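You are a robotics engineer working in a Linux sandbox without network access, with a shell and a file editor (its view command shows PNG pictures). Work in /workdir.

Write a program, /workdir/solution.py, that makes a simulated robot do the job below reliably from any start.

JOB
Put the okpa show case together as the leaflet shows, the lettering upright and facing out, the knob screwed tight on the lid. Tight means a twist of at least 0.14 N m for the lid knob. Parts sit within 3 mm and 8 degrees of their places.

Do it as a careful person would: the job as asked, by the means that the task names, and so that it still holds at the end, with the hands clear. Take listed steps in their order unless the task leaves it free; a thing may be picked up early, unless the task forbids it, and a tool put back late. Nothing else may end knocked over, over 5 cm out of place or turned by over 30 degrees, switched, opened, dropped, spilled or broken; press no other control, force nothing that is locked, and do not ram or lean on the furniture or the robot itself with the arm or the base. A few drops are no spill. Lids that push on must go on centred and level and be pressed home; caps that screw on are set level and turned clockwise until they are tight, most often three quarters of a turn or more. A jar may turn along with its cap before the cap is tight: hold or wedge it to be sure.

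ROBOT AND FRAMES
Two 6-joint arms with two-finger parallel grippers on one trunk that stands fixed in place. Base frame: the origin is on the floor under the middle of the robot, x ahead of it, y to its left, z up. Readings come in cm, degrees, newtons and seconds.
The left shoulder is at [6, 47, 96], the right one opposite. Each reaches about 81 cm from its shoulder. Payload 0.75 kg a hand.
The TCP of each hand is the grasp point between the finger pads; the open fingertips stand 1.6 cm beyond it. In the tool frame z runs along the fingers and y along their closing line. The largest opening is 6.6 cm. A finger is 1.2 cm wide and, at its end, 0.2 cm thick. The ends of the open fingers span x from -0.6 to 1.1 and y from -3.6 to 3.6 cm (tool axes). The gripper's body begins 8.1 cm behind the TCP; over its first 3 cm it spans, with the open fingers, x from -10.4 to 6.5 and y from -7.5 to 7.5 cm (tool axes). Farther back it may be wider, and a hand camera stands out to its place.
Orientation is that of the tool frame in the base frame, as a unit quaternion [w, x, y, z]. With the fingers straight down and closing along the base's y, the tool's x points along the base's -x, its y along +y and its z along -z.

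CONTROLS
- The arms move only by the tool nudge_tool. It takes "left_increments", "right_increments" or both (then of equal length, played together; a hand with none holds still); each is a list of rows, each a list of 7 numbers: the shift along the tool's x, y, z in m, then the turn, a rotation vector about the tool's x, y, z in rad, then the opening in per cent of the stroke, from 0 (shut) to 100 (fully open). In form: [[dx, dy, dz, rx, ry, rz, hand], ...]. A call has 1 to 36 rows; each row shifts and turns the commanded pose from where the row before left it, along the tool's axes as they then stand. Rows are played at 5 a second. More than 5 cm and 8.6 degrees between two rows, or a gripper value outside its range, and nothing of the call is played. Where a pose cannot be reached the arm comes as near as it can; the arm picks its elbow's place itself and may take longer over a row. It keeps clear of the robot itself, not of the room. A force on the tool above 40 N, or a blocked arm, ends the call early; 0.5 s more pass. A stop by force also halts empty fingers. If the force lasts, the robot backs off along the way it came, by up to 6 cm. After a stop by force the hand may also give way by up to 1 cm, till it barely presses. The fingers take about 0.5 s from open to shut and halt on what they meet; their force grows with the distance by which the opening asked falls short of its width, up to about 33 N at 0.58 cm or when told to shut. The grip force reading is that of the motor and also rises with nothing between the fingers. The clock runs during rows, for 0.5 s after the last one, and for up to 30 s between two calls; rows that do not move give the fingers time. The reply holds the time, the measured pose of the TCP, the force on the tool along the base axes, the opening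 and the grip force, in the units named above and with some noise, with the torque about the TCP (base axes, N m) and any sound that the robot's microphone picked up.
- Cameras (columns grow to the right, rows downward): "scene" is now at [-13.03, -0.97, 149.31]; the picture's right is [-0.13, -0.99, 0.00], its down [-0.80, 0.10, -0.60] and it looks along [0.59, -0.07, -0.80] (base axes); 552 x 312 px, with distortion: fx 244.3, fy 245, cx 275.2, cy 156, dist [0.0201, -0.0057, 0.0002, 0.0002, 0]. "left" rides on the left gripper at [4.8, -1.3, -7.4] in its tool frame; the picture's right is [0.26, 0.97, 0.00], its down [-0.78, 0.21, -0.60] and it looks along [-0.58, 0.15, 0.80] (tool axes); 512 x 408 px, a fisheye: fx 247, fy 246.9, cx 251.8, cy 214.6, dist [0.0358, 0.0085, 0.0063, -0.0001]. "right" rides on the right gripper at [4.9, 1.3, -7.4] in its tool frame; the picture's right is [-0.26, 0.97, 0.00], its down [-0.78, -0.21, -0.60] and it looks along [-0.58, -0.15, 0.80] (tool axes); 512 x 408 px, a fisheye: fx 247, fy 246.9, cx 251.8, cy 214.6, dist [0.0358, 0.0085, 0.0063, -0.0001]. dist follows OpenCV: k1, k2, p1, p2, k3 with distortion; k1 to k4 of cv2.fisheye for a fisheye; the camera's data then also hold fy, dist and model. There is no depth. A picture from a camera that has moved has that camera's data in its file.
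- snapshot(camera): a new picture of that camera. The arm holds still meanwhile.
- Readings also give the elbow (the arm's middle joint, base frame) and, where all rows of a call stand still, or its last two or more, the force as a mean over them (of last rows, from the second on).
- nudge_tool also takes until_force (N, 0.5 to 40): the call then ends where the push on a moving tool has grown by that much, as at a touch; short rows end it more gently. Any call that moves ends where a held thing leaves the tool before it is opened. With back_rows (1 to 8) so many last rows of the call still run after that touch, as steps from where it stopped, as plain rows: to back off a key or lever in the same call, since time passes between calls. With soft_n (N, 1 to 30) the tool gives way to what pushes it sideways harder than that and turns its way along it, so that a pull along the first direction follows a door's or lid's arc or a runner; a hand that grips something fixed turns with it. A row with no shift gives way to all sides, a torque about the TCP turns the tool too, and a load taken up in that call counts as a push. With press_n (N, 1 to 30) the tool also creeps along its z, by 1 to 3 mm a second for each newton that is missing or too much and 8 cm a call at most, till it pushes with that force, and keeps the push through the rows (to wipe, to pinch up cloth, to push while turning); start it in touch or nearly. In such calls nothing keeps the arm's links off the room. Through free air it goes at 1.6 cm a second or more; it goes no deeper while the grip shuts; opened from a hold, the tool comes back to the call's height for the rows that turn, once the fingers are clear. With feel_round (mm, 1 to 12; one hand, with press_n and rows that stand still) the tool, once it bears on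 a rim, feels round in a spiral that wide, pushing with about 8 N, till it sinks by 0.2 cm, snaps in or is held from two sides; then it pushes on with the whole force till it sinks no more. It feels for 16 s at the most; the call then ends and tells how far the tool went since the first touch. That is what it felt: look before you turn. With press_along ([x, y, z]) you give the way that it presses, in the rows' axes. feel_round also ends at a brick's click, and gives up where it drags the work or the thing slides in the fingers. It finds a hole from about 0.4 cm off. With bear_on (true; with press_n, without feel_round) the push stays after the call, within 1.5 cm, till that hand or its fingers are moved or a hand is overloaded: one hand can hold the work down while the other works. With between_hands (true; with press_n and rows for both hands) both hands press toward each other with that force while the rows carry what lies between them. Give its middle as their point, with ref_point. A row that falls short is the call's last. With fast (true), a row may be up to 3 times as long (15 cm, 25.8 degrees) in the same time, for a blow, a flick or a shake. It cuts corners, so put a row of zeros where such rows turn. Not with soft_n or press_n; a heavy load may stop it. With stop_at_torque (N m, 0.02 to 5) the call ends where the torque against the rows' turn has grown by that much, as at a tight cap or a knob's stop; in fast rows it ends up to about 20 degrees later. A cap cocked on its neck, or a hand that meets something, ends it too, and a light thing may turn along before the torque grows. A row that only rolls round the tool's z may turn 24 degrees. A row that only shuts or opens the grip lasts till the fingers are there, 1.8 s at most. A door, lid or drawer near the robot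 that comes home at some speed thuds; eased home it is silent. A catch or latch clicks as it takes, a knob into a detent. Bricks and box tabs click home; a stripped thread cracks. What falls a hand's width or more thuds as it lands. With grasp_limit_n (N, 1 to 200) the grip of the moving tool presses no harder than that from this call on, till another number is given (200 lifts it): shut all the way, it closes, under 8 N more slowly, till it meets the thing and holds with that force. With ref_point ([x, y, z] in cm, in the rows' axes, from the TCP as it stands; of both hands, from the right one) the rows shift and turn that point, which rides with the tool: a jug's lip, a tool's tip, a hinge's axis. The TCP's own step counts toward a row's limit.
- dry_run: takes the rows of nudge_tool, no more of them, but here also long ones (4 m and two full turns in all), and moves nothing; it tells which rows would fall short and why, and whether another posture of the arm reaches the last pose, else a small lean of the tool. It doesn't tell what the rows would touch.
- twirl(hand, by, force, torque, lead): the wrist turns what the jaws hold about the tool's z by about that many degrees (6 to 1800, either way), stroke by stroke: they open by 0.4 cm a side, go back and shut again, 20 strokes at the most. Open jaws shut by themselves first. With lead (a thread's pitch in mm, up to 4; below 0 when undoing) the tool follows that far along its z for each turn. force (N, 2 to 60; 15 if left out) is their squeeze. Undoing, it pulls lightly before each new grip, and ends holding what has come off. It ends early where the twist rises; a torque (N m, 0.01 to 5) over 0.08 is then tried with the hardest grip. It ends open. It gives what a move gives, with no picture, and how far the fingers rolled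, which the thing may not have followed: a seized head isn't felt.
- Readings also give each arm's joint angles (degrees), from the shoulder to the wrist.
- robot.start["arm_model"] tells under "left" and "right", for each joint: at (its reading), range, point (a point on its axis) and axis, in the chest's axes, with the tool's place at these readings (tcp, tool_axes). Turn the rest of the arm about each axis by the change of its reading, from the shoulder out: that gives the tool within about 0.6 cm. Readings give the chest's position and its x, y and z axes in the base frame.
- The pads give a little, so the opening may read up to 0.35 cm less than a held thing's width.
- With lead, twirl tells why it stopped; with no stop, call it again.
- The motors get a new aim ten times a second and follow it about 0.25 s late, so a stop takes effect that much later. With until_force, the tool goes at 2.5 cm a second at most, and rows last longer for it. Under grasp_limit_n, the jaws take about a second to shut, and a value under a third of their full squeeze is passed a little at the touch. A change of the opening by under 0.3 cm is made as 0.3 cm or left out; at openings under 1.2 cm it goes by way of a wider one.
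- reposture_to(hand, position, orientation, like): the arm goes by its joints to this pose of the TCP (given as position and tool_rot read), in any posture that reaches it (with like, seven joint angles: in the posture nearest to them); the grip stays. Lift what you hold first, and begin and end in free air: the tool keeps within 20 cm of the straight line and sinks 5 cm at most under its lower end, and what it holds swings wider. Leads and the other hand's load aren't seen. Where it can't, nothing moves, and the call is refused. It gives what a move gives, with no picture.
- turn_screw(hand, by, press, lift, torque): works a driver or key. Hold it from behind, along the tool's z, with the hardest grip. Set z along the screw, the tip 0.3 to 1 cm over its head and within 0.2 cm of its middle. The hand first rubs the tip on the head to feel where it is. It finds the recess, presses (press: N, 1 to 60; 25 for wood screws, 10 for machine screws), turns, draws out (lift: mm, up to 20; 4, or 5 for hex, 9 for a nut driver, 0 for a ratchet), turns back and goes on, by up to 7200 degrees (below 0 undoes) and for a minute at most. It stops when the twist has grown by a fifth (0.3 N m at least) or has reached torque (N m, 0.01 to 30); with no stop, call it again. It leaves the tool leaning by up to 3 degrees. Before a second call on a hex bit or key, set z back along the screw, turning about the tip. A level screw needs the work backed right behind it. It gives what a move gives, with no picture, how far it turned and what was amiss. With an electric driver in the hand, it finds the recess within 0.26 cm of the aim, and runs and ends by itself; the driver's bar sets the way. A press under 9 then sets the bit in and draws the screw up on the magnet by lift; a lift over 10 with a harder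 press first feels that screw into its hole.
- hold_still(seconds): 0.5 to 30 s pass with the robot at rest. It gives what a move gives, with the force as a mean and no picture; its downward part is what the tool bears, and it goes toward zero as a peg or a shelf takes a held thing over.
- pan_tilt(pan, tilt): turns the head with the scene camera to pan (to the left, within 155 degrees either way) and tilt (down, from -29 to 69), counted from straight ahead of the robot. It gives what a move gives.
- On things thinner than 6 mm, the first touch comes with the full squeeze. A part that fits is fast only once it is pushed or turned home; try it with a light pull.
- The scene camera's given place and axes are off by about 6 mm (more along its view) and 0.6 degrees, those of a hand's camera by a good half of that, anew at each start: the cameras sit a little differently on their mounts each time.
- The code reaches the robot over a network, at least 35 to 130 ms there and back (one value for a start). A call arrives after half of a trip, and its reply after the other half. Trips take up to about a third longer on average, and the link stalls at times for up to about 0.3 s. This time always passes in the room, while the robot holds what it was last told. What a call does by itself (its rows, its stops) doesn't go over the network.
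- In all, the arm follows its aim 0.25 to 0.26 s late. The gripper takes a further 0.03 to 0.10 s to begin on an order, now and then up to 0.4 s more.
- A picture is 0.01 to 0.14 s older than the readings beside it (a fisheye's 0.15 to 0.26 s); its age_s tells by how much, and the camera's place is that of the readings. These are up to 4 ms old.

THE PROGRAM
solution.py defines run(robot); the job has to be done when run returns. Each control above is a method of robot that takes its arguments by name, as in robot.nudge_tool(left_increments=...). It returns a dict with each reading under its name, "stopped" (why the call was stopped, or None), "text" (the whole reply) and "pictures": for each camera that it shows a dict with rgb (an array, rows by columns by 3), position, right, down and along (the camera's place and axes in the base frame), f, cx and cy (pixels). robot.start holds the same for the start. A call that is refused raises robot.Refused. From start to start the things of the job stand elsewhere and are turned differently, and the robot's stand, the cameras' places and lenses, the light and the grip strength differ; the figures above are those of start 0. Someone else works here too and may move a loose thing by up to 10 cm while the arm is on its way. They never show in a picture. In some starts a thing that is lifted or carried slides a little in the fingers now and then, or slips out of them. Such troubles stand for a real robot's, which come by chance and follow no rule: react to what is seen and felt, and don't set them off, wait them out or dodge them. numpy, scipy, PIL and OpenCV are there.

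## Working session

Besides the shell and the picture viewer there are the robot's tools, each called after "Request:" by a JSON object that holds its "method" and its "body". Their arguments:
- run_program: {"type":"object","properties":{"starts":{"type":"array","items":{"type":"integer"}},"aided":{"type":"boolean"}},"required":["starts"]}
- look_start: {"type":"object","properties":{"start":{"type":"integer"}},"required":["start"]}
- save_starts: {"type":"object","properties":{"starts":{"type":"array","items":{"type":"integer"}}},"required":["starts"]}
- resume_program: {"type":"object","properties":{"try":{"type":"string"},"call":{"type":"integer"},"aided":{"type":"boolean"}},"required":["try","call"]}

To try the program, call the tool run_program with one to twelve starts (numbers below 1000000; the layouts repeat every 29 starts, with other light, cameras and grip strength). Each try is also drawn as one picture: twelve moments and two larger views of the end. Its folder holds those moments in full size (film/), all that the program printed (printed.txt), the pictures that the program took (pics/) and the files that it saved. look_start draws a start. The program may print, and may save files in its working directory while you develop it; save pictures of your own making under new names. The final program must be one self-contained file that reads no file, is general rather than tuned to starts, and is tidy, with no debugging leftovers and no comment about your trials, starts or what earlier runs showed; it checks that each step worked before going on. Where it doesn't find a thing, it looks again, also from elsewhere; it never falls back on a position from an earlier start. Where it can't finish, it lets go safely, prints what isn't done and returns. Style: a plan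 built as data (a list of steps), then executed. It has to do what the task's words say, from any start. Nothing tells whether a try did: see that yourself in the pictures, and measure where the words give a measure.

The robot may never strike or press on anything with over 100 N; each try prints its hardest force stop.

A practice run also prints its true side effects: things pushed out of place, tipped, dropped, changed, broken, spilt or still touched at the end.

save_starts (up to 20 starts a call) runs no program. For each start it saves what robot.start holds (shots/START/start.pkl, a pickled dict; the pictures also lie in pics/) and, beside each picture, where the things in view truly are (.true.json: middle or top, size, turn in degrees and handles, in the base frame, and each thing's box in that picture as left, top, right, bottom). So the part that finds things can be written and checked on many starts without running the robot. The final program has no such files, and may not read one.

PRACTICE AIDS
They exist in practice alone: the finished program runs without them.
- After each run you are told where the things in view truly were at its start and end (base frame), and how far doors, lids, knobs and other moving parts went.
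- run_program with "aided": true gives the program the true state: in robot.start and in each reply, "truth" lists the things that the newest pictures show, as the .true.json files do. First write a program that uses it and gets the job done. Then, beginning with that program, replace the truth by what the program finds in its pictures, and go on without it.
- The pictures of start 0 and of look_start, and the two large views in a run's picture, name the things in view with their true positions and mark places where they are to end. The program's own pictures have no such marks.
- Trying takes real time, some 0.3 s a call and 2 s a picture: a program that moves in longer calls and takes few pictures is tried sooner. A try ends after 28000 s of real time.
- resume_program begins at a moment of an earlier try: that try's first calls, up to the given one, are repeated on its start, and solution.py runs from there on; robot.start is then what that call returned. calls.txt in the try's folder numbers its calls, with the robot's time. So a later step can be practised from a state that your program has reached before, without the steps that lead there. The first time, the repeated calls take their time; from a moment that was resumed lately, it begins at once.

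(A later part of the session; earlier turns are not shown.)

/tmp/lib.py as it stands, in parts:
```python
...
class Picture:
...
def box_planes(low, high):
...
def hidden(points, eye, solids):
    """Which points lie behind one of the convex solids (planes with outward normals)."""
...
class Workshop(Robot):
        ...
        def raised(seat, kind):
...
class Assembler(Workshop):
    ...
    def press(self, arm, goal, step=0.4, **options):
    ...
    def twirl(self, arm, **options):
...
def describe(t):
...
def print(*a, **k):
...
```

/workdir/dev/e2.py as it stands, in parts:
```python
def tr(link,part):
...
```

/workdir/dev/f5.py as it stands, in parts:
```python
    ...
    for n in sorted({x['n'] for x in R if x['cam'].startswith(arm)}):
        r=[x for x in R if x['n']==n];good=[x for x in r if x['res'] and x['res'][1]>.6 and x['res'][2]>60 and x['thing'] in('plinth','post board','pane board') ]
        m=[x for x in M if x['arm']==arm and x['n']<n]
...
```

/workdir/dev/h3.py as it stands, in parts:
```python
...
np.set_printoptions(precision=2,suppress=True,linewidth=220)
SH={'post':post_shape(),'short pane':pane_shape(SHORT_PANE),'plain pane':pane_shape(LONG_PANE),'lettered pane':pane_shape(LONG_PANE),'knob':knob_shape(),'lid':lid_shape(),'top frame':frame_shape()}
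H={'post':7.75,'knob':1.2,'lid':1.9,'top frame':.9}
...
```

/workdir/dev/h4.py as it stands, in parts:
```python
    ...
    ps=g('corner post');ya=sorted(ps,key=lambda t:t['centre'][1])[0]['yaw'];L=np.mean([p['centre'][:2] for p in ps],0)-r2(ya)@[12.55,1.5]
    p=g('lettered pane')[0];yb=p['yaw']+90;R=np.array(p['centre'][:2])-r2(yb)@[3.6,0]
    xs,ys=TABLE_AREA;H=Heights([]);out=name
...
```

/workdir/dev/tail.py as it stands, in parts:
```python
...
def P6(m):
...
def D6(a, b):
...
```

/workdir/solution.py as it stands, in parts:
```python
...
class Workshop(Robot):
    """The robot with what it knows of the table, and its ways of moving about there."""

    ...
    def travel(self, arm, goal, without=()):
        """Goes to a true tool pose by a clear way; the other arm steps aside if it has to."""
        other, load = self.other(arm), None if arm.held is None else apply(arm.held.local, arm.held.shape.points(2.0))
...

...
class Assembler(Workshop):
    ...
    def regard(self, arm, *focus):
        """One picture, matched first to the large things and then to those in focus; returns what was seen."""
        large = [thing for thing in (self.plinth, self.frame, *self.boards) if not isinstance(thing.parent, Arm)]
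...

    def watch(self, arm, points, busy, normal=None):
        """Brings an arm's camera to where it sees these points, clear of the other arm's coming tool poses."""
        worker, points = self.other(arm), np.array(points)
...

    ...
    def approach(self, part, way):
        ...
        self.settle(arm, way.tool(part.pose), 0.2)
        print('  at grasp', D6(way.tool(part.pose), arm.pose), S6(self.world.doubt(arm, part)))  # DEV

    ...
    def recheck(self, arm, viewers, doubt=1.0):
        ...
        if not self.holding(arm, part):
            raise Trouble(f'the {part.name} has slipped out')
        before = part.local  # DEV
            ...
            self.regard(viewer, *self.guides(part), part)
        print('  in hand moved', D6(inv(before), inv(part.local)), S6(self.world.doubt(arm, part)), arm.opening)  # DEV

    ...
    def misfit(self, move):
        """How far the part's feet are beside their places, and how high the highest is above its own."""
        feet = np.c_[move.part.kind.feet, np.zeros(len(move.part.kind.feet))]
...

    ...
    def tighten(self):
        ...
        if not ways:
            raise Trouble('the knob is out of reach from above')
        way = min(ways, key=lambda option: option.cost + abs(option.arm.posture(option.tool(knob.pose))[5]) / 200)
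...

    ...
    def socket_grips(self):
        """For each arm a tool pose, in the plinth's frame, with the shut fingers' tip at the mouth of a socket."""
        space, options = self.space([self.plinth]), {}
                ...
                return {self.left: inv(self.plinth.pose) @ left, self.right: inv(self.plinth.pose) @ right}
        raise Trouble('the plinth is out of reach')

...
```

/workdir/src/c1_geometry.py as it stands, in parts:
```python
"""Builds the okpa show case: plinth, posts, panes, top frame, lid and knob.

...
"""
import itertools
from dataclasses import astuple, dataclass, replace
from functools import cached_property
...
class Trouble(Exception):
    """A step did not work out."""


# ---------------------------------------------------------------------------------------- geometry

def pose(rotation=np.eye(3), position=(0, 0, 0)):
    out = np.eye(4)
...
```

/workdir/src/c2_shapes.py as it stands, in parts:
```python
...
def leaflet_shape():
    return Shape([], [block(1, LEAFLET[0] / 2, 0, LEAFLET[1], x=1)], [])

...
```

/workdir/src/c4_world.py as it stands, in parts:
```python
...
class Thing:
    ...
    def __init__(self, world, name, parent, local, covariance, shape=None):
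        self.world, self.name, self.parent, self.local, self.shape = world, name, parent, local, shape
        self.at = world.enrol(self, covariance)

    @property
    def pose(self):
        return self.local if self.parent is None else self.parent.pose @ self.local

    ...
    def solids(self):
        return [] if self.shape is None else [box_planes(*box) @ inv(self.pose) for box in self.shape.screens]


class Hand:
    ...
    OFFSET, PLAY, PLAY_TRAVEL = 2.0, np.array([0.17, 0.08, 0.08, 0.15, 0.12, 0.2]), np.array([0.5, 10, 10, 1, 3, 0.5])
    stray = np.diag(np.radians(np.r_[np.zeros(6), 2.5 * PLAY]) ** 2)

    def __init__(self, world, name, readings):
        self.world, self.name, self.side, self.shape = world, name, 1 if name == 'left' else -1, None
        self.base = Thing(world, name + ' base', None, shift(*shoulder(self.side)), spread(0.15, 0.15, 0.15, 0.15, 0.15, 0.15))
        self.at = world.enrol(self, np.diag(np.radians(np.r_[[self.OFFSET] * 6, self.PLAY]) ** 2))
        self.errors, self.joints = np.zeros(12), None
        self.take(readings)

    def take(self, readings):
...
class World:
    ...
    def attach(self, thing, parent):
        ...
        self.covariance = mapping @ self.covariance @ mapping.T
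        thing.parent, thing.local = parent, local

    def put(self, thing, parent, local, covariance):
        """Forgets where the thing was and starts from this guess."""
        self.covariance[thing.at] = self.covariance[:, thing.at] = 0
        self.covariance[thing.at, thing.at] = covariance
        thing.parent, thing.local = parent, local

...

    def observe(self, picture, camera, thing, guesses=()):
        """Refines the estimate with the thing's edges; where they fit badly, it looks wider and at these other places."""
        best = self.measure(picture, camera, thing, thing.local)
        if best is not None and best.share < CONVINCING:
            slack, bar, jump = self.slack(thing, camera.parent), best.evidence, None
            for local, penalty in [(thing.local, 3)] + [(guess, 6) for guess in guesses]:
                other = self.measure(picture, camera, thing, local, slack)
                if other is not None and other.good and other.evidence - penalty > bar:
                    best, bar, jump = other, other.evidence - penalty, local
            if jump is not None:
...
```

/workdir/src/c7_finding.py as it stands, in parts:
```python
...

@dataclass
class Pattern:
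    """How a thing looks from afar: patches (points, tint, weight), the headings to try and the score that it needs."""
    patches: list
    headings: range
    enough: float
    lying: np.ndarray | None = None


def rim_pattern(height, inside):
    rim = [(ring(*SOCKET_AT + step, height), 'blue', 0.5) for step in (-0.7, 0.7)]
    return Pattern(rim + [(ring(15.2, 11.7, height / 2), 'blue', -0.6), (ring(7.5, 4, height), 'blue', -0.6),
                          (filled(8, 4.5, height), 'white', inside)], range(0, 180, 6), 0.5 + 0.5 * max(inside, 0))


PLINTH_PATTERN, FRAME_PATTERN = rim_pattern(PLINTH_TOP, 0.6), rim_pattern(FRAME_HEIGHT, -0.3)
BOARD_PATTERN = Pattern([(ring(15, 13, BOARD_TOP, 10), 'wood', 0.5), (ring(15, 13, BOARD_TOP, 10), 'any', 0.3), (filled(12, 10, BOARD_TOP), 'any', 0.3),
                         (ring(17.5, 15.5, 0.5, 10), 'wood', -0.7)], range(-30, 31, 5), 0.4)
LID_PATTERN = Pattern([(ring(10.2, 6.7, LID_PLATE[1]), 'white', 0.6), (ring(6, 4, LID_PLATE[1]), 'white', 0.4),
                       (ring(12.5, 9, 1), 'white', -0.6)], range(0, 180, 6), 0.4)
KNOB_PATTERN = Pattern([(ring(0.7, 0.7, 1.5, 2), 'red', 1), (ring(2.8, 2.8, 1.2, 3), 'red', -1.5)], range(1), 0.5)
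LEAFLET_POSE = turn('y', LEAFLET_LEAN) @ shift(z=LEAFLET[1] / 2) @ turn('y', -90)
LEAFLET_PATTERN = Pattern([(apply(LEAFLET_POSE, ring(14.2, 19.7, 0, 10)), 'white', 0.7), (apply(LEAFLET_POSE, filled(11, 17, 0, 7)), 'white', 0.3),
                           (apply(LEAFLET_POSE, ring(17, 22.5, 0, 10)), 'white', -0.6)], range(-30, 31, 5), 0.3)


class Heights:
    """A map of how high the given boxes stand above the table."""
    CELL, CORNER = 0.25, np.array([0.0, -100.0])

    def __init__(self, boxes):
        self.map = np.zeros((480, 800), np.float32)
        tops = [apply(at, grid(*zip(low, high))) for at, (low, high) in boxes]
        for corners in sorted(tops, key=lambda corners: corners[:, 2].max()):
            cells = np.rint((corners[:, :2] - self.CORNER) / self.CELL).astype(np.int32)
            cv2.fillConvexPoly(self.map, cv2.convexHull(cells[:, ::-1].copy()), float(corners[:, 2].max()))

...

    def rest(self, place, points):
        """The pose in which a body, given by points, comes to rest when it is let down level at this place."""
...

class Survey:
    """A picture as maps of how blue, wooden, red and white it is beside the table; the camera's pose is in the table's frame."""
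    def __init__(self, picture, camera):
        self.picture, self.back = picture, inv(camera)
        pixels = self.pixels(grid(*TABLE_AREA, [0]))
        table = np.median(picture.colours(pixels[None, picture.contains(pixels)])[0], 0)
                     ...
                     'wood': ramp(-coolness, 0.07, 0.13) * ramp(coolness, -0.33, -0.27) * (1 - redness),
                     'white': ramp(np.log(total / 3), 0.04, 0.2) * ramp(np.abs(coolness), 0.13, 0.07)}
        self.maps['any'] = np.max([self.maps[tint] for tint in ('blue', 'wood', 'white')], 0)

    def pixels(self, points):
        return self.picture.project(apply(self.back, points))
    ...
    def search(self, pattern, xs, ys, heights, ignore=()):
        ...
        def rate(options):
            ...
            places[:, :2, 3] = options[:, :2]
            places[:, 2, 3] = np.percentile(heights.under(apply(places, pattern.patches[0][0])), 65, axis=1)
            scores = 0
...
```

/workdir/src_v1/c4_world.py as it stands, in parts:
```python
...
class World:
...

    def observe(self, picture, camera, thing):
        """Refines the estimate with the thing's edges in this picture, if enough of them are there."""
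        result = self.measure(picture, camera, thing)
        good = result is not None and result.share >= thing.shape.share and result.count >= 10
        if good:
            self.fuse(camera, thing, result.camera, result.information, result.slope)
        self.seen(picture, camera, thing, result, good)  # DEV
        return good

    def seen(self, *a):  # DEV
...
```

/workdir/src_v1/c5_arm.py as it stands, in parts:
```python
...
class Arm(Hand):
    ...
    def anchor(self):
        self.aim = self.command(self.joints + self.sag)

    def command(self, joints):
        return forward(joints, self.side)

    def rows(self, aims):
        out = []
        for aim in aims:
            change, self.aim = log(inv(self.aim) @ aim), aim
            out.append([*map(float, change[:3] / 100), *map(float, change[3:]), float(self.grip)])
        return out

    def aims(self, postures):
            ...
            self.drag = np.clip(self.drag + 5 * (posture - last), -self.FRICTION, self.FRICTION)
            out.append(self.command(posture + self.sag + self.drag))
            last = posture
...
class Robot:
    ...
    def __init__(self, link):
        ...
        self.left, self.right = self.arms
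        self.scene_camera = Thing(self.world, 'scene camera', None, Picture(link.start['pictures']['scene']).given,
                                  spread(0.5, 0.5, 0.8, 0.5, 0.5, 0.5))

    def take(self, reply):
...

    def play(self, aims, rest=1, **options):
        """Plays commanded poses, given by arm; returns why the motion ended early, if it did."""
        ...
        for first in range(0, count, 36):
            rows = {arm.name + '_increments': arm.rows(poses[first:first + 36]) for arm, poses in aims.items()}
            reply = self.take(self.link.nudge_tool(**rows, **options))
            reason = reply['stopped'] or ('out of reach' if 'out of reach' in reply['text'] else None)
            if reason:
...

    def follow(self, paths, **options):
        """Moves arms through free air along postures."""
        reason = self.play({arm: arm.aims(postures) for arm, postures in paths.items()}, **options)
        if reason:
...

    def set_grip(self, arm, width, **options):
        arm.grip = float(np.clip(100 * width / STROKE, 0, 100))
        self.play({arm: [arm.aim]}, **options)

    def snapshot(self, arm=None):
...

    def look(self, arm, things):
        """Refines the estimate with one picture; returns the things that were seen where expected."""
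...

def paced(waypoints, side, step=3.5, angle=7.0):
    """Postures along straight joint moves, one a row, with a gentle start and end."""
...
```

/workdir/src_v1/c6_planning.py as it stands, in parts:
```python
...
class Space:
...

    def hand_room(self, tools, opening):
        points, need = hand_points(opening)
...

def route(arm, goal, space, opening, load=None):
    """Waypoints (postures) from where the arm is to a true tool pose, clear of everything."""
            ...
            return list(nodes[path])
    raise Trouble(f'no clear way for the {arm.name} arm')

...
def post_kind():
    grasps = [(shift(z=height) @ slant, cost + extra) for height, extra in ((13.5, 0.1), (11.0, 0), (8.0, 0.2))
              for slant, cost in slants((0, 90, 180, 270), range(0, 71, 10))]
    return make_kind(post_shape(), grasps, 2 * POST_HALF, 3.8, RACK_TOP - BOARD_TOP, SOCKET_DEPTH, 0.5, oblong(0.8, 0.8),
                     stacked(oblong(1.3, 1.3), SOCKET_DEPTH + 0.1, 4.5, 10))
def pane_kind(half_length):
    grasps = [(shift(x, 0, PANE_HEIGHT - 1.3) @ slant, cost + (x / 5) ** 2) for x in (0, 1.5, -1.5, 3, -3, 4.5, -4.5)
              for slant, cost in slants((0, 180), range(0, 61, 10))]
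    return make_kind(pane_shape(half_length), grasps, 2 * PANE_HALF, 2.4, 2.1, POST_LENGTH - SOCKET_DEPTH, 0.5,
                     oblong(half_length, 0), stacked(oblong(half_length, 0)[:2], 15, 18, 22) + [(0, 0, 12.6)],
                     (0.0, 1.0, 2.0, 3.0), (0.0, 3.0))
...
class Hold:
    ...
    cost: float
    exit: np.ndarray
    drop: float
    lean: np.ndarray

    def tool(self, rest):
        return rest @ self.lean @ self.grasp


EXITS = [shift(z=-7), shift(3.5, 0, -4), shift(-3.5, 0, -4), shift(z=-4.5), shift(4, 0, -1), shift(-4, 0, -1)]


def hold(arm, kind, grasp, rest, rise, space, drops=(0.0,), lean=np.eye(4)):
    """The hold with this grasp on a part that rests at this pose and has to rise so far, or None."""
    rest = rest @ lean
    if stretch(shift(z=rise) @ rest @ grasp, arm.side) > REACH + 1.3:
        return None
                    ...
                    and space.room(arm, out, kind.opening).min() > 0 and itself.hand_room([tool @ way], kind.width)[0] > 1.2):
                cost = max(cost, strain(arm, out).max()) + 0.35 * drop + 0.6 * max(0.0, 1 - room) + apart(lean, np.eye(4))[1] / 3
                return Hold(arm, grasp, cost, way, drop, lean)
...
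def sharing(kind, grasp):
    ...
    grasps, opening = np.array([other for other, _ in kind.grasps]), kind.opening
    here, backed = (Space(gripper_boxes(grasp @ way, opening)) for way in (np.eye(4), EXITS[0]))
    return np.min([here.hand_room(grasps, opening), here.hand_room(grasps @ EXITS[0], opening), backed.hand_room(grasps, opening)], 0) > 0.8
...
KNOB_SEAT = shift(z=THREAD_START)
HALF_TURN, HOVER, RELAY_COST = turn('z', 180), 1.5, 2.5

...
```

View /workdir/pics/a.png

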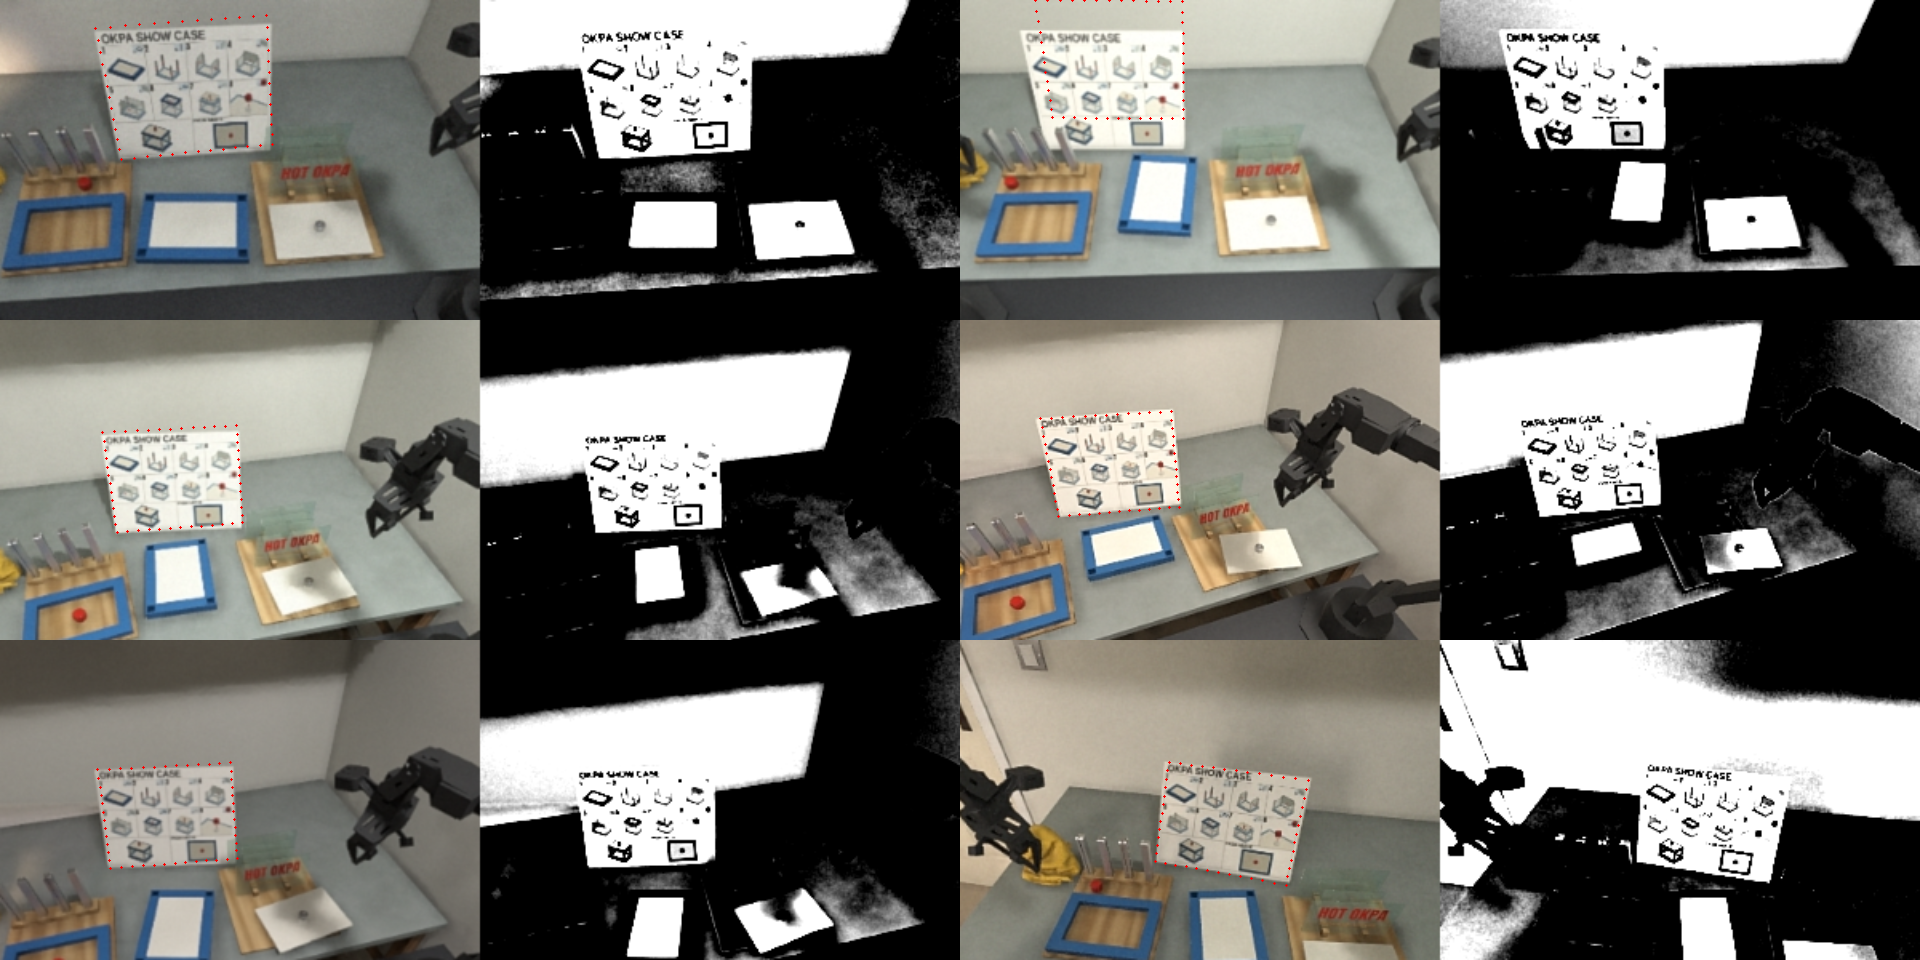

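```bash
cd /workdir && python3 - <<'E'
def sub(f,a,b,n=1):
    s=open(f).read();assert s.count(a)>=1,(f,a);open(f,'w').write(s.replace(a,b) if n==0 else s.replace(a,b,n))
# ---- world
f='src/c4_world.py'
sub(f,'''        self.at = world.enrol(self, covariance)

    @property
    def pose(self):
        return self.local if''','''        self.at, self.lost = world.enrol(self, covariance), False

    @property
    def present(self):
        return not self.lost and (self.parent is None or self.parent.present)

    @property
    def pose(self):
        return self.local if''')
sub(f,'''        return [] if self.shape is None else [box_planes(*box) @ inv(self.pose) for box in self.shape.screens]
''','''        return [box_planes(*box) @ inv(self.pose) for box in self.shape.screens] if self.shape and self.present else []

    def guesses(self, share):
        """Other places on its parent to try when only this share of its edges is found where it should be."""
        return []
''')
sub(f,'''2.5 * PLAY]) ** 2)
''','''2.5 * PLAY]) ** 2)
    present = True
''')
sub(f,'''    def observe(self, picture, camera, thing, guesses=()):
        """Refines the estimate with the thing's edges; where they fit badly, it looks wider and at these other places."""
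        best = self.measure(picture, camera, thing, thing.local)
        if best is not None and best.share < CONVINCING:
            slack, bar, jump = self.slack(thing, camera.parent), best.evidence, None
            for local, penalty in [(thing.local, 3)] + [(guess, 6) for guess in guesses]:
                other = self.measure(picture, camera, thing, local, slack)
                if other is not None and other.good and other.evidence - penalty > bar:
''','''    def observe(self, picture, camera, thing):
        """Refines the estimate with the thing's edges; where they fit badly, it looks wider and at other places."""
        best = self.measure(picture, camera, thing, thing.local)
        if best is not None:
            slack, bar, jump = self.slack(thing, camera.parent), best.evidence, None
            for local, penalty in [(thing.local, 3)] * int(best.share < CONVINCING) + [(guess, 6) for guess in thing.guesses(best.share)]:
                other = self.measure(picture, camera, thing, local, slack)
                if other is not None and other.good and other.share > thing.shape.share + 0.15 and other.evidence - penalty > bar:
''')
sub(f,'''        thing.parent, thing.local = parent, local

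    def loosen''','''        thing.parent, thing.local, thing.lost = parent, local, False

    def loosen''')
# ---- arm
f='src/c5_arm.py'
sub(f,'''            rows = {arm.name + '_increments': arm.rows(poses[first:first + 36]) for arm, poses in aims.items()}
            reply = self.take(self.link.nudge_tool(**rows, **options))
''','''            batch = {arm: poses[first:first + 36] for arm, poses in aims.items()}
            reply = self.take(self.link.nudge_tool(**{arm.name + '_increments': arm.rows(poses) for arm, poses in batch.items()}, **options))
            for arm, poses in batch.items():
                arm.aim = poses[-1]
''')
sub(f,'''        out = []
        for aim in aims:
            change, self.aim = log(inv(self.aim) @ aim), aim
            out.append([*map(float, change[:3] / 100), *map(float, change[3:]), float(self.grip)])
        return out
''','''        changes = [log(inv(before) @ aim) for before, aim in zip([self.aim] + aims, aims)]
        return [[*map(float, change[:3] / 100), *map(float, change[3:]), float(self.grip)] for change in changes]
''')
sub(f,'''        self.aim = self.command(self.joints + self.sag)

    def command(self, joints):
        return forward(joints, self.side)
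''','''        self.aim = forward(self.joints + self.sag, self.side)
''')
sub(f,"out.append(self.command(posture + self.sag + self.drag))","out.append(forward(posture + self.sag + self.drag, self.side))")
sub(f,'''        self.scene_camera = Thing(self.world, 'scene camera', None, Picture(link.start['pictures']['scene']).given,
                                  spread(0.5, 0.5, 0.8, 0.5, 0.5, 0.5))
''','''        self.scene_camera = Thing(self.world, 'scene camera', None, np.eye(4), np.zeros((6, 6)))
''')
s=open(f).read()
a=s.index('    def look(self');b=s.index('def paced')
s=s[:a]+'''    def turn_head(self, pan, tilt):
        self.take(self.link.pan_tilt(pan=pan, tilt=tilt))
        self.take(self.link.hold_still(seconds=1))
        self.world.put(self.scene_camera, None, self.snapshot()[0].given, spread(0.6, 0.6, 0.9, 0.6, 0.6, 0.6))


'''+s[b:]
s=s.replace('''    def set_grip(self, arm, width, **options):
        arm.grip = float(np.clip(100 * width / STROKE, 0, 100))
        self.play({arm: [arm.aim]}, **options)
''','''    def press(self, arm, goal, step=0.4):
        """A straight move that may meet something."""
        self.play({arm: arm.aims(arm.line(goal, step, 2))})

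    def sink(self, arm, depth, step=0.3):
        """Lowers the commanded pose straight down, with no correction to the side."""
        self.play({arm: between(arm.aim, shift(z=-depth) @ arm.aim, step)})

    def set_grip(self, arm, width):
        arm.grip = float(np.clip(100 * width / STROKE, 0, 100))
        self.play({arm: [arm.aim]})
''').replace("def play(self, aims, rest=1, **options):","def play(self, aims):").replace("+ rest\n","+ 1\n").replace(", **options))\n","))\n").replace("def follow(self, paths, **options):","def follow(self, paths):").replace("paths.items()}, **options)","paths.items()})")
open(f,'w').write(s)
# ---- planning
f='src/c6_planning.py'
sub(f,'''    grasps = [(shift(z=height) @ slant, cost + extra) for height, extra in ((13.5, 0.1), (11.0, 0), (8.0, 0.2))
              for slant, cost in slants((0, 90, 180, 270), range(0, 71, 10))]
''','''    """The shallow, slanted grasps are for a post that lies on its side."""
    ways = slants((0, 90, 180, 270), range(0, 71, 10))
    ways += [(slant @ shift(z=-1), cost + 1) for slant, cost in slants((0, 90, 180, 270), range(50, 91, 10))]
    grasps = [(shift(z=height) @ slant, cost + extra) for height, extra in ((12.3, 0.1), (10.5, 0), (7.5, 0.2)) for slant, cost in ways]
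''')
sub(f,'''    grasps = [(shift(x, 0, PANE_HEIGHT - 1.3) @ slant, cost + (x / 5) ** 2) for x in (0, 1.5, -1.5, 3, -3, 4.5, -4.5)
              for slant, cost in slants((0, 180), range(0, 61, 10))]
''','''    grasps = [(shift(x, 0, PANE_HEIGHT - depth) @ slant, cost + extra + (x / 5) ** 2) for depth, extra in ((3.0, 0), (1.3, 0.8))
              for x in (0, 1.5, -1.5, 3, -3, 4.5, -4.5) for slant, cost in slants((0, 180), range(0, 61, 10))]
''')
sub(f,"15, 18, 22) + [(0, 0, 12.6)]","15, 18, 22) + [(0, 0, 12.6), (0, 0, 6)]")
sub(f,'''EXITS = [shift(z=-7), shift(3.5, 0, -4), shift(-3.5, 0, -4), shift(z=-4.5), shift(4, 0, -1), shift(-4, 0, -1)]
''','''PARTING = shift(z=-7.5)
EXITS = [PARTING] + [shift(side * x, 0, z) for x, z in ((3.5, -4), (0, -4.5), (4.5, -6), (4, -1), (6, -3.5)) for side in ((1, -1) if x else (1,))]
''')
sub(f,"EXITS[0]","PARTING",0)
sub(f,'''    exit: np.ndarray
    drop: float
    lean: np.ndarray
''','''    exit: np.ndarray
    drop: float = 0.0
    lean: float = 0.0
''')
sub(f,"return rest @ self.lean @ self.grasp","return rest @ turn('x', self.lean) @ self.grasp")
sub(f,"drops=(0.0,), lean=np.eye(4)):","drops, lean):")
sub(f,"    rest = rest @ lean\n","    rest = rest @ turn('x', lean)\n")
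sub(f,"apart(lean, np.eye(4))[1] / 3","lean / 3")
sub(f,"HALF_TURN, HOVER, RELAY_COST = turn('z', 180), 1.5, 2.5","POST_FLIP = shift(z=POST_LENGTH) @ turn('z', 90) @ turn('x', 180)\nHOVER, RELAY_COST = 1.5, 2.5")
sub(f,'''def route(arm''','''def raised(arm, tool, most):
    """The tool pose lifted by as much of this height as the arm reaches."""
    lifted = (shift(z=height) @ tool for height in np.linspace(most, 0, 8))
    return next((at for at in lifted if stretch(at, arm.side) < REACH + 1.3 and strain(arm, arm.posture(at))[0] < 5), tool)


def route(arm''')
# ---- finding
f='src/c7_finding.py'
s=open(f).read()
a=s.index('@dataclass\nclass Pattern');b=s.index('class Heights')
s=s[:a]+'''@dataclass
class Pattern:
    """How a thing looks from afar: patches (points, tint, weight), the headings to try, the score that it needs, and its sole."""
    patches: list
    headings: range
    enough: float
    sole: np.ndarray


def rim_pattern(height, white):
    rim = [(ring(*SOCKET_AT + step, height), 'blue', 0.5) for step in (-0.7, 0.7)]
    return Pattern(rim + [(ring(15.2, 11.7, height / 2), 'blue', -0.6), (ring(7.5, 4, height), 'blue', -0.6), (filled(8, 4.5, height), 'white', white)],
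                   range(0, 180, 6), 0.55 + 0.75 * max(white, 0), ring(*SOCKET_AT, 0))


def leaflet_pattern():
    """Only its lower half stands out against the table."""
    def lower(points):
        return apply(turn('y', LEAFLET_LEAN) @ shift(z=LEAFLET[1] / 2) @ turn('y', -90), points[points[:, 0] < 0])

    return Pattern([(lower(ring(14.4, 19.9, 0, 14)), 'white', 0.7), (lower(filled(11, 17, 0, 8)), 'white', 0.3),
                    (lower(ring(16.8, 22.3, 0, 14)), 'white', -0.8)], range(-30, 31, 5), 0.4, np.zeros((1, 3)))


PLINTH_PATTERN, FRAME_PATTERN, LEAFLET_PATTERN = rim_pattern(PLINTH_TOP, 0.6), rim_pattern(FRAME_HEIGHT, -0.3), leaflet_pattern()
BOARD_PATTERN = Pattern([(ring(15, 13, BOARD_TOP, 10), 'wood', 0.5), (ring(15, 13, BOARD_TOP, 10), 'any', 0.3), (filled(12, 10, BOARD_TOP), 'any', 0.3),
                         (ring(17.5, 15.5, 0.5, 10), 'wood', -0.7)], range(-30, 31, 5), 0.4, np.zeros((1, 3)))
LID_PATTERN = Pattern([(ring(10.2, 6.7, LID_PLATE[1]), 'white', 0.6), (ring(6, 4, LID_PLATE[1]), 'white', 0.4),
                       (ring(12.5, 9, 1), 'white', -0.6)], range(0, 180, 6), 0.4, filled(9.4, 5.9, 0, 9))
KNOB_PATTERN = Pattern([(ring(0.7, 0.7, 1.5, 2), 'red', 1), (ring(2.8, 2.8, 1.2, 3), 'red', -1.5)], range(1), 0.5, ring(0.5, 0.5, 0, 1))
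POST_PATTERN = Pattern([(grid(np.linspace(-7, 7, 15), [-0.6, 0, 0.6], [1.5]), 'changed', 1), (ring(10, 3, 1, 10), 'changed', -0.6)],
                       range(0, 180, 5), 0.25, grid(np.linspace(-7.5, 7.5, 31), [-0.4, 0.4], [0]))
POST_LYING = shift(-POST_LENGTH / 2, 0, POST_HALF) @ turn('y', 90)


'''+s[b:]
a=s.index('    def rest(self');b=s.index('class Survey')
s=s[:a]+'''    def rest(self, place, sole):
        """The pose in which a thing with this sole comes to rest when it is let down at this level place."""
        slopes = [(-0.5, 0.5) if extent > 4 else (0, 0) for extent in np.ptp(sole[:, :2], axis=0)]
        points, levers = apply(place, sole), np.c_[np.ones(len(sole)), sole[:, :2]]
        rise, slope_x, slope_y = linprog([1, 0, 0], -levers, points[:, 2] - self.under(points), bounds=[(None, None), *slopes]).x
        return place @ exp(np.r_[0, 0, rise, np.arctan(slope_y), -np.arctan(slope_x), 0])


'''+s[b:]
s=s.replace("ramp(np.log(total / 3), 0.04, 0.2)","ramp(np.log(total / 3), 0.05, 0.22)")
s=s.replace("apply(places, pattern.patches[0][0])), 65","apply(places, pattern.sole)), 65")
s=s.replace("""        self.picture, self.back = picture, inv(camera)
""","""        self.picture, self.eye, self.back = picture, camera[:3, 3], inv(camera)
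""")
s=s.replace('''    def pixels(self, points):''','''    def compare(self, earlier):
        """Adds a map of what has changed since an earlier picture from the same place, leaving out soft shadows."""
        change = np.log((self.picture.rgb + 15) / (earlier.rgb + 15))
        change = cv2.GaussianBlur(change, (0, 0), 0.7) - cv2.medianBlur(np.uint8(np.clip(128 + 200 * change, 0, 255)), 21) / 200 + 0.64
        self.maps['changed'] = ramp(np.linalg.norm(change, axis=2), 0.06, 0.2)

    def along_sight(self, place, height):
        """The place at another height that looks the same from the camera."""
        sight = place[:3, 3] - self.eye
        return shift(*sight * (height - place[2, 3]) / sight[2]) @ place

    def pixels(self, points):''')
open(f,'w').write(s)
E
cat > src/c8_job.py <<'E'
# ------------------------------------------------------------------------------------- the workshop

RESTING, FALLEN = spread(0.7, 0.7, 0.02, 0.05, 0.05, 3), spread(0.25, 0.6, 0.8, 4, 2, 2)


class Part(Thing):
    """A part of the case.  It has a seat once it is built in; until then its origin is where it was last taken from."""

    def __init__(self, world, name, parent, local, covariance, kind):
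        super().__init__(world, name, parent, local, covariance, kind.shape)
        self.kind, self.seat, self.origin = kind, None, (parent, local)
        self.alternatives, self.fallen, self.tried = [], False, Counter()

    @property
    def held(self):
        return isinstance(self.parent, Arm)

    @property
    def stray(self):
        return seen_from(inv(self.local), spread(0.3, 0.01, 0.4, self.kind.give, 3, 0.3)) if self.held else Thing.stray

    def guesses(self, share):
        """A held part may have slid down or turned between the pads, and a fallen post may lie on any side."""
        out = self.alternatives + [self.local @ turn('z', angle) for angle in (90, 180, 270) if self.fallen]
        if self.held and share < CONVINCING:
            down = unit(-self.parent.pose[2, :3] * [1, 0, 1])
            out += [shift(*slide * down) @ turn('y', angle) @ self.local for slide in (0, 1.2, 2.4, 3.6) for angle in (0, 9, -9, 18, -18)][1:]
        return out


@dataclass
class Transfer:
    """How a part gets into a seat of this depth: directly, or by way of a pose at which it changes hands."""
    part: Part
    base: Thing
    seat: np.ndarray
    depth: float
    pick: Hold
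    place: Hold
    cost: float
    relay: np.ndarray | None = None

    def tool(self, height):
        """The tool pose that puts the part, as it sits in the hand, this high over its seat."""
        return shift(z=height) @ self.base.pose @ self.seat @ inv(self.part.local)

    def misfit(self):
        """How far the part's feet are beside their places, and how high the highest is above its own."""
        feet = np.c_[self.part.kind.feet, np.zeros(len(self.part.kind.feet))]
        errors = apply(inv(self.base.pose @ self.seat) @ self.part.pose, feet) - feet
        return errors[:, :2], errors[:, 2].max()


class Workshop(Robot):
    """The robot with what it knows of the table, and its ways of moving about there."""

    def __init__(self, link):
        super().__init__(link)
        world = self.world
        self.table = Thing(world, 'table', None, shift(z=74), spread(0.001, 0.001, 0.4, 0.05, 0.05, 0.001), Shape([], [TABLE], []))
        self.plinth = Thing(world, 'plinth', self.table, np.eye(4), RESTING, plinth_shape())
        self.leaflet = Thing(world, 'leaflet', self.table, np.eye(4), RESTING, leaflet_shape())
        self.boards = [Thing(world, name, self.table, np.eye(4), RESTING, board_shape(rack))
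                       for name, rack in (('post board', POST_RACK), ('pane board', PANE_RACK))]
        post, short, long = post_kind(), pane_kind(SHORT_PANE), pane_kind(LONG_PANE)
        self.posts = [Part(world, 'post', self.boards[0], stand, spread(0.05, 0.05, 0.02, 0.3, 0.3, 1), post) for stand in POST_STANDS]
        self.lettered, *self.short_panes, self.plain = self.panes = [
            Part(world, name, self.boards[1], stand, spread(0.15, 0.05, 0.02, 0.5, 0.05, 0.3), kind) for name, kind, stand
            in zip(('lettered pane', 'short pane', 'short pane', 'plain pane'), (long, short, short, long), PANE_STANDS)]
        self.frame, self.lid, self.knob = [Part(world, name, self.table, np.eye(4), RESTING, kind) for name, kind
                                           in (('top frame', frame_kind()), ('lid', lid_kind()), ('knob', knob_kind()))]
        self.parts = self.posts + self.panes + [self.frame, self.lid, self.knob]

    def other(self, arm):
        return self.left if arm is self.right else self.right

    def space(self, without=(), arm=None):
        """Everything that stands about, the strips beside the boards, and the given arm with what it holds."""
        things = [self.table, self.plinth, self.leaflet, *self.boards, *[part for part in self.parts if not part.held]]
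        boxes = [box for thing in things if thing.present and thing not in without for box in boxes_of(thing)]
        boxes += [(board.pose, block(22, 22, 0, height, 21, (gap + 22) * side))
                  for board, side in zip(self.boards, (1, -1)) if board.present for gap, height in ((17, 5), (22, 13))]
        if arm is not None:
            boxes += arm_boxes(arm) + (boxes_of(arm.held) if arm.held and arm.held not in without else [])
        return Space(boxes + [(np.eye(4), PLATFORM)])

    def home(self, arm):
        return shift(30, 40 * arm.side, 106) @ pointing(-25 * arm.side, 10)

    def load(self, arm):
        """Points on the held part in the tool's frame, and below them the room that it needs if it slides."""
        if arm.held is None:
            return None
        points = apply(arm.held.local, arm.held.shape.points(2.0))
        return np.vstack([points, points - 1.5 * arm.pose[2, :3]])

    def drive(self, arm, goal):
        opening = arm.opening if arm.held else max(arm.opening, arm.grip * STROKE / 100)
        waypoints = route(arm, goal, self.space(arm=self.other(arm)), opening, self.load(arm))
        self.follow({arm: [q for leg in zip(waypoints, waypoints[1:]) for q in paced(leg, arm.side, 2.5 if arm.held else 3.5)]})

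    def park(self, arm):
        if apart(arm.pose, self.home(arm))[0] > 3:
            self.drive(arm, self.home(arm))

    def travel(self, arm, goal):
        """Goes to a true tool pose by a clear way; the other arm steps aside if it has to."""
        other = self.other(arm)
        if other.held is None and Space(arm_boxes(other)).room(arm, [arm.posture(goal)], STROKE, self.load(arm))[0] < 3:
            self.park(other)
        try:
            self.drive(arm, goal)
        except NoWay:
            if other.held is None:
                self.park(other)
            self.drive(arm, goal)

    def holds(self, kind, grasps, rest, rise, space, drops=(0.0,), leans=(0.0,)):
        """All holds with these grasps on a part at a resting pose, by arm and number of the grasp."""
        found = {}
        for arm, (i, (grasp, _)), lean in itertools.product(self.arms, enumerate(grasps), leans):
            if not (lean and (arm, i) in found and found[arm, i].cost < 1.5):
                way = hold(arm, kind, grasp, rest, rise, space, drops, lean)
                if way is not None and ((arm, i) not in found or way.cost < found[arm, i].cost):
                    found[arm, i] = way
        return found

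    def depth(self, part, parent):
        """How far the part has to rise to come free of this parent."""
        return part.kind.seat_depth if parent in (self.plinth, self.frame, self.lid) else part.kind.stand_depth

    def transfer(self, part, base, seats):
        """The best way to bring a part, from where it rests or from the hand, to one of these seats on the base."""
        kind, space, depth, grasps = part.kind, self.space([part]), self.depth(part, base), part.kind.grasps
        if part.held:
            grasps = grasps + [(inv(part.local), 0.0)]
            picks = {(part.parent, len(grasps) - 1): Hold(part.parent, inv(part.local), 0.0, PARTING)}
        else:
            picks = self.holds(kind, grasps, part.pose, self.depth(part, part.parent) + 1, space, leans=kind.leans)
        costs = [cost + part.tried[grasp.tobytes()] for grasp, cost in grasps]
        places = [(seat, key, place) for seat in seats
                  for key, place in self.holds(kind, grasps, base.pose @ seat, depth + HOVER, space, kind.drops).items()]
        best = min((Transfer(part, base, seat, depth, picks[key], place, costs[key[1]] + picks[key].cost + place.cost)
                    for seat, key, place in places if key in picks), key=lambda option: option.cost, default=None)
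        relays = [(RELAY_COST + 0.6 * costs[i] + pick.cost + costs[k] + place.cost, i, k, seat, pick, place)
                  for (arm, i), pick in picks.items() for seat, (taker, k), place in places if arm is not taker and k < len(kind.grasps)]
        shares, tries = {}, 0
        for cost, i, k, seat, pick, place in sorted(relays, key=lambda relay: relay[0]):
            if tries > 60 or (best is not None and best.cost < cost):
                break
            if i not in shares:
                shares[i] = sharing(kind, pick.grasp)
            if shares[i][k]:
                tries, at = tries + 1, meeting(kind, pick, place, space)
                if at is not None:
                    return Transfer(part, base, seat, depth, pick, place, cost, at)
        return best

    def goal_for_plinth(self):
        def lifted(seat, part):
            return shift(z=part.kind.seat_depth + HOVER) @ seat

        lid_seat = FRAME_SEAT @ LID_SEAT
        jobs = [(post.kind.grasps, lifted(seat, post), 1, RELAY_COST) for post, seat in zip(self.posts, POST_SEATS)]
        jobs += [(pane.kind.grasps, lifted(seat, pane), -1, RELAY_COST)
                 for pane, seat in zip(self.short_panes + [self.plain, self.lettered], SHORT_SEATS + LONG_SEATS)]
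        jobs += [(self.frame.kind.grasps, lifted(FRAME_SEAT, self.frame), 1, np.inf),
                 ([(grasp, 2 * cost) for grasp, cost in self.lid.kind.grasps], lifted(lid_seat, self.lid), -1, np.inf)]
        jobs += 3 * [(upright(self.knob.kind.grasps)[:1], lifted(lid_seat @ KNOB_SEAT, self.knob), 1, 0.7)]
        return work_place(self.plinth, self.boards, jobs)


# ------------------------------------------------------------------------------------------ looking

class Observer(Workshop):
    """Finds the things and keeps track of them."""

    def __init__(self, link):
        super().__init__(link)
        self.patterns = dict(zip([*self.boards, self.plinth, self.frame, self.leaflet, self.lid, self.knob],
                                 [BOARD_PATTERN] * 2 + [PLINTH_PATTERN, FRAME_PATTERN, LEAFLET_PATTERN, LID_PATTERN, KNOB_PATTERN]))
        self.lookalikes = {self.frame: [self.plinth], self.leaflet: [self.plinth], self.lid: [self.plinth, self.leaflet],
                           self.knob: [self.leaflet, self.lettered]}
        self.wanted, self.earlier = set(self.patterns), None
        for thing in self.wanted:
            thing.lost = True

    def regard(self, arm, *focus):
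        """One picture, matched first to the large things and then to those in focus; returns what was seen."""
        picture, camera = self.snapshot(arm)
        large = [thing for thing in (self.plinth, *self.boards, self.frame, self.lid) if thing.present and thing not in focus]
        large.sort(key=lambda thing: -self.world.in_view(picture, camera, thing))
        return [thing for thing in large + list(focus) if self.world.observe(picture, camera, thing)]

    def watch(self, arm, points, busy=(), normal=None, anew=False):
        """Brings an arm's camera to where it sees these points, clear of the other arm's coming tool poses."""
        worker, points, here = self.other(arm), np.array(points), arm.camera.pose[:3, 3]
        boxes = [box for tool in busy for box in arm_boxes(worker, worker.posture(tool))]
        spaces, target = (self.space(arm=worker), Space(boxes)), points.mean(0)
        solids = [planes for member in self.world.members if member is not arm for planes in member.solids()]
        fingers = [ConvexHull(finger_corners(STROKE, side)).equations for side in (1, -1)]
        toward = heading(pose(np.c_[target - shoulder(arm.side), Y, Z]))
        options = []
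        for tool in [arm.pose] + [shift(*target) @ pointing(toward + swing, tilt) @ shift(2, 0, -distance)
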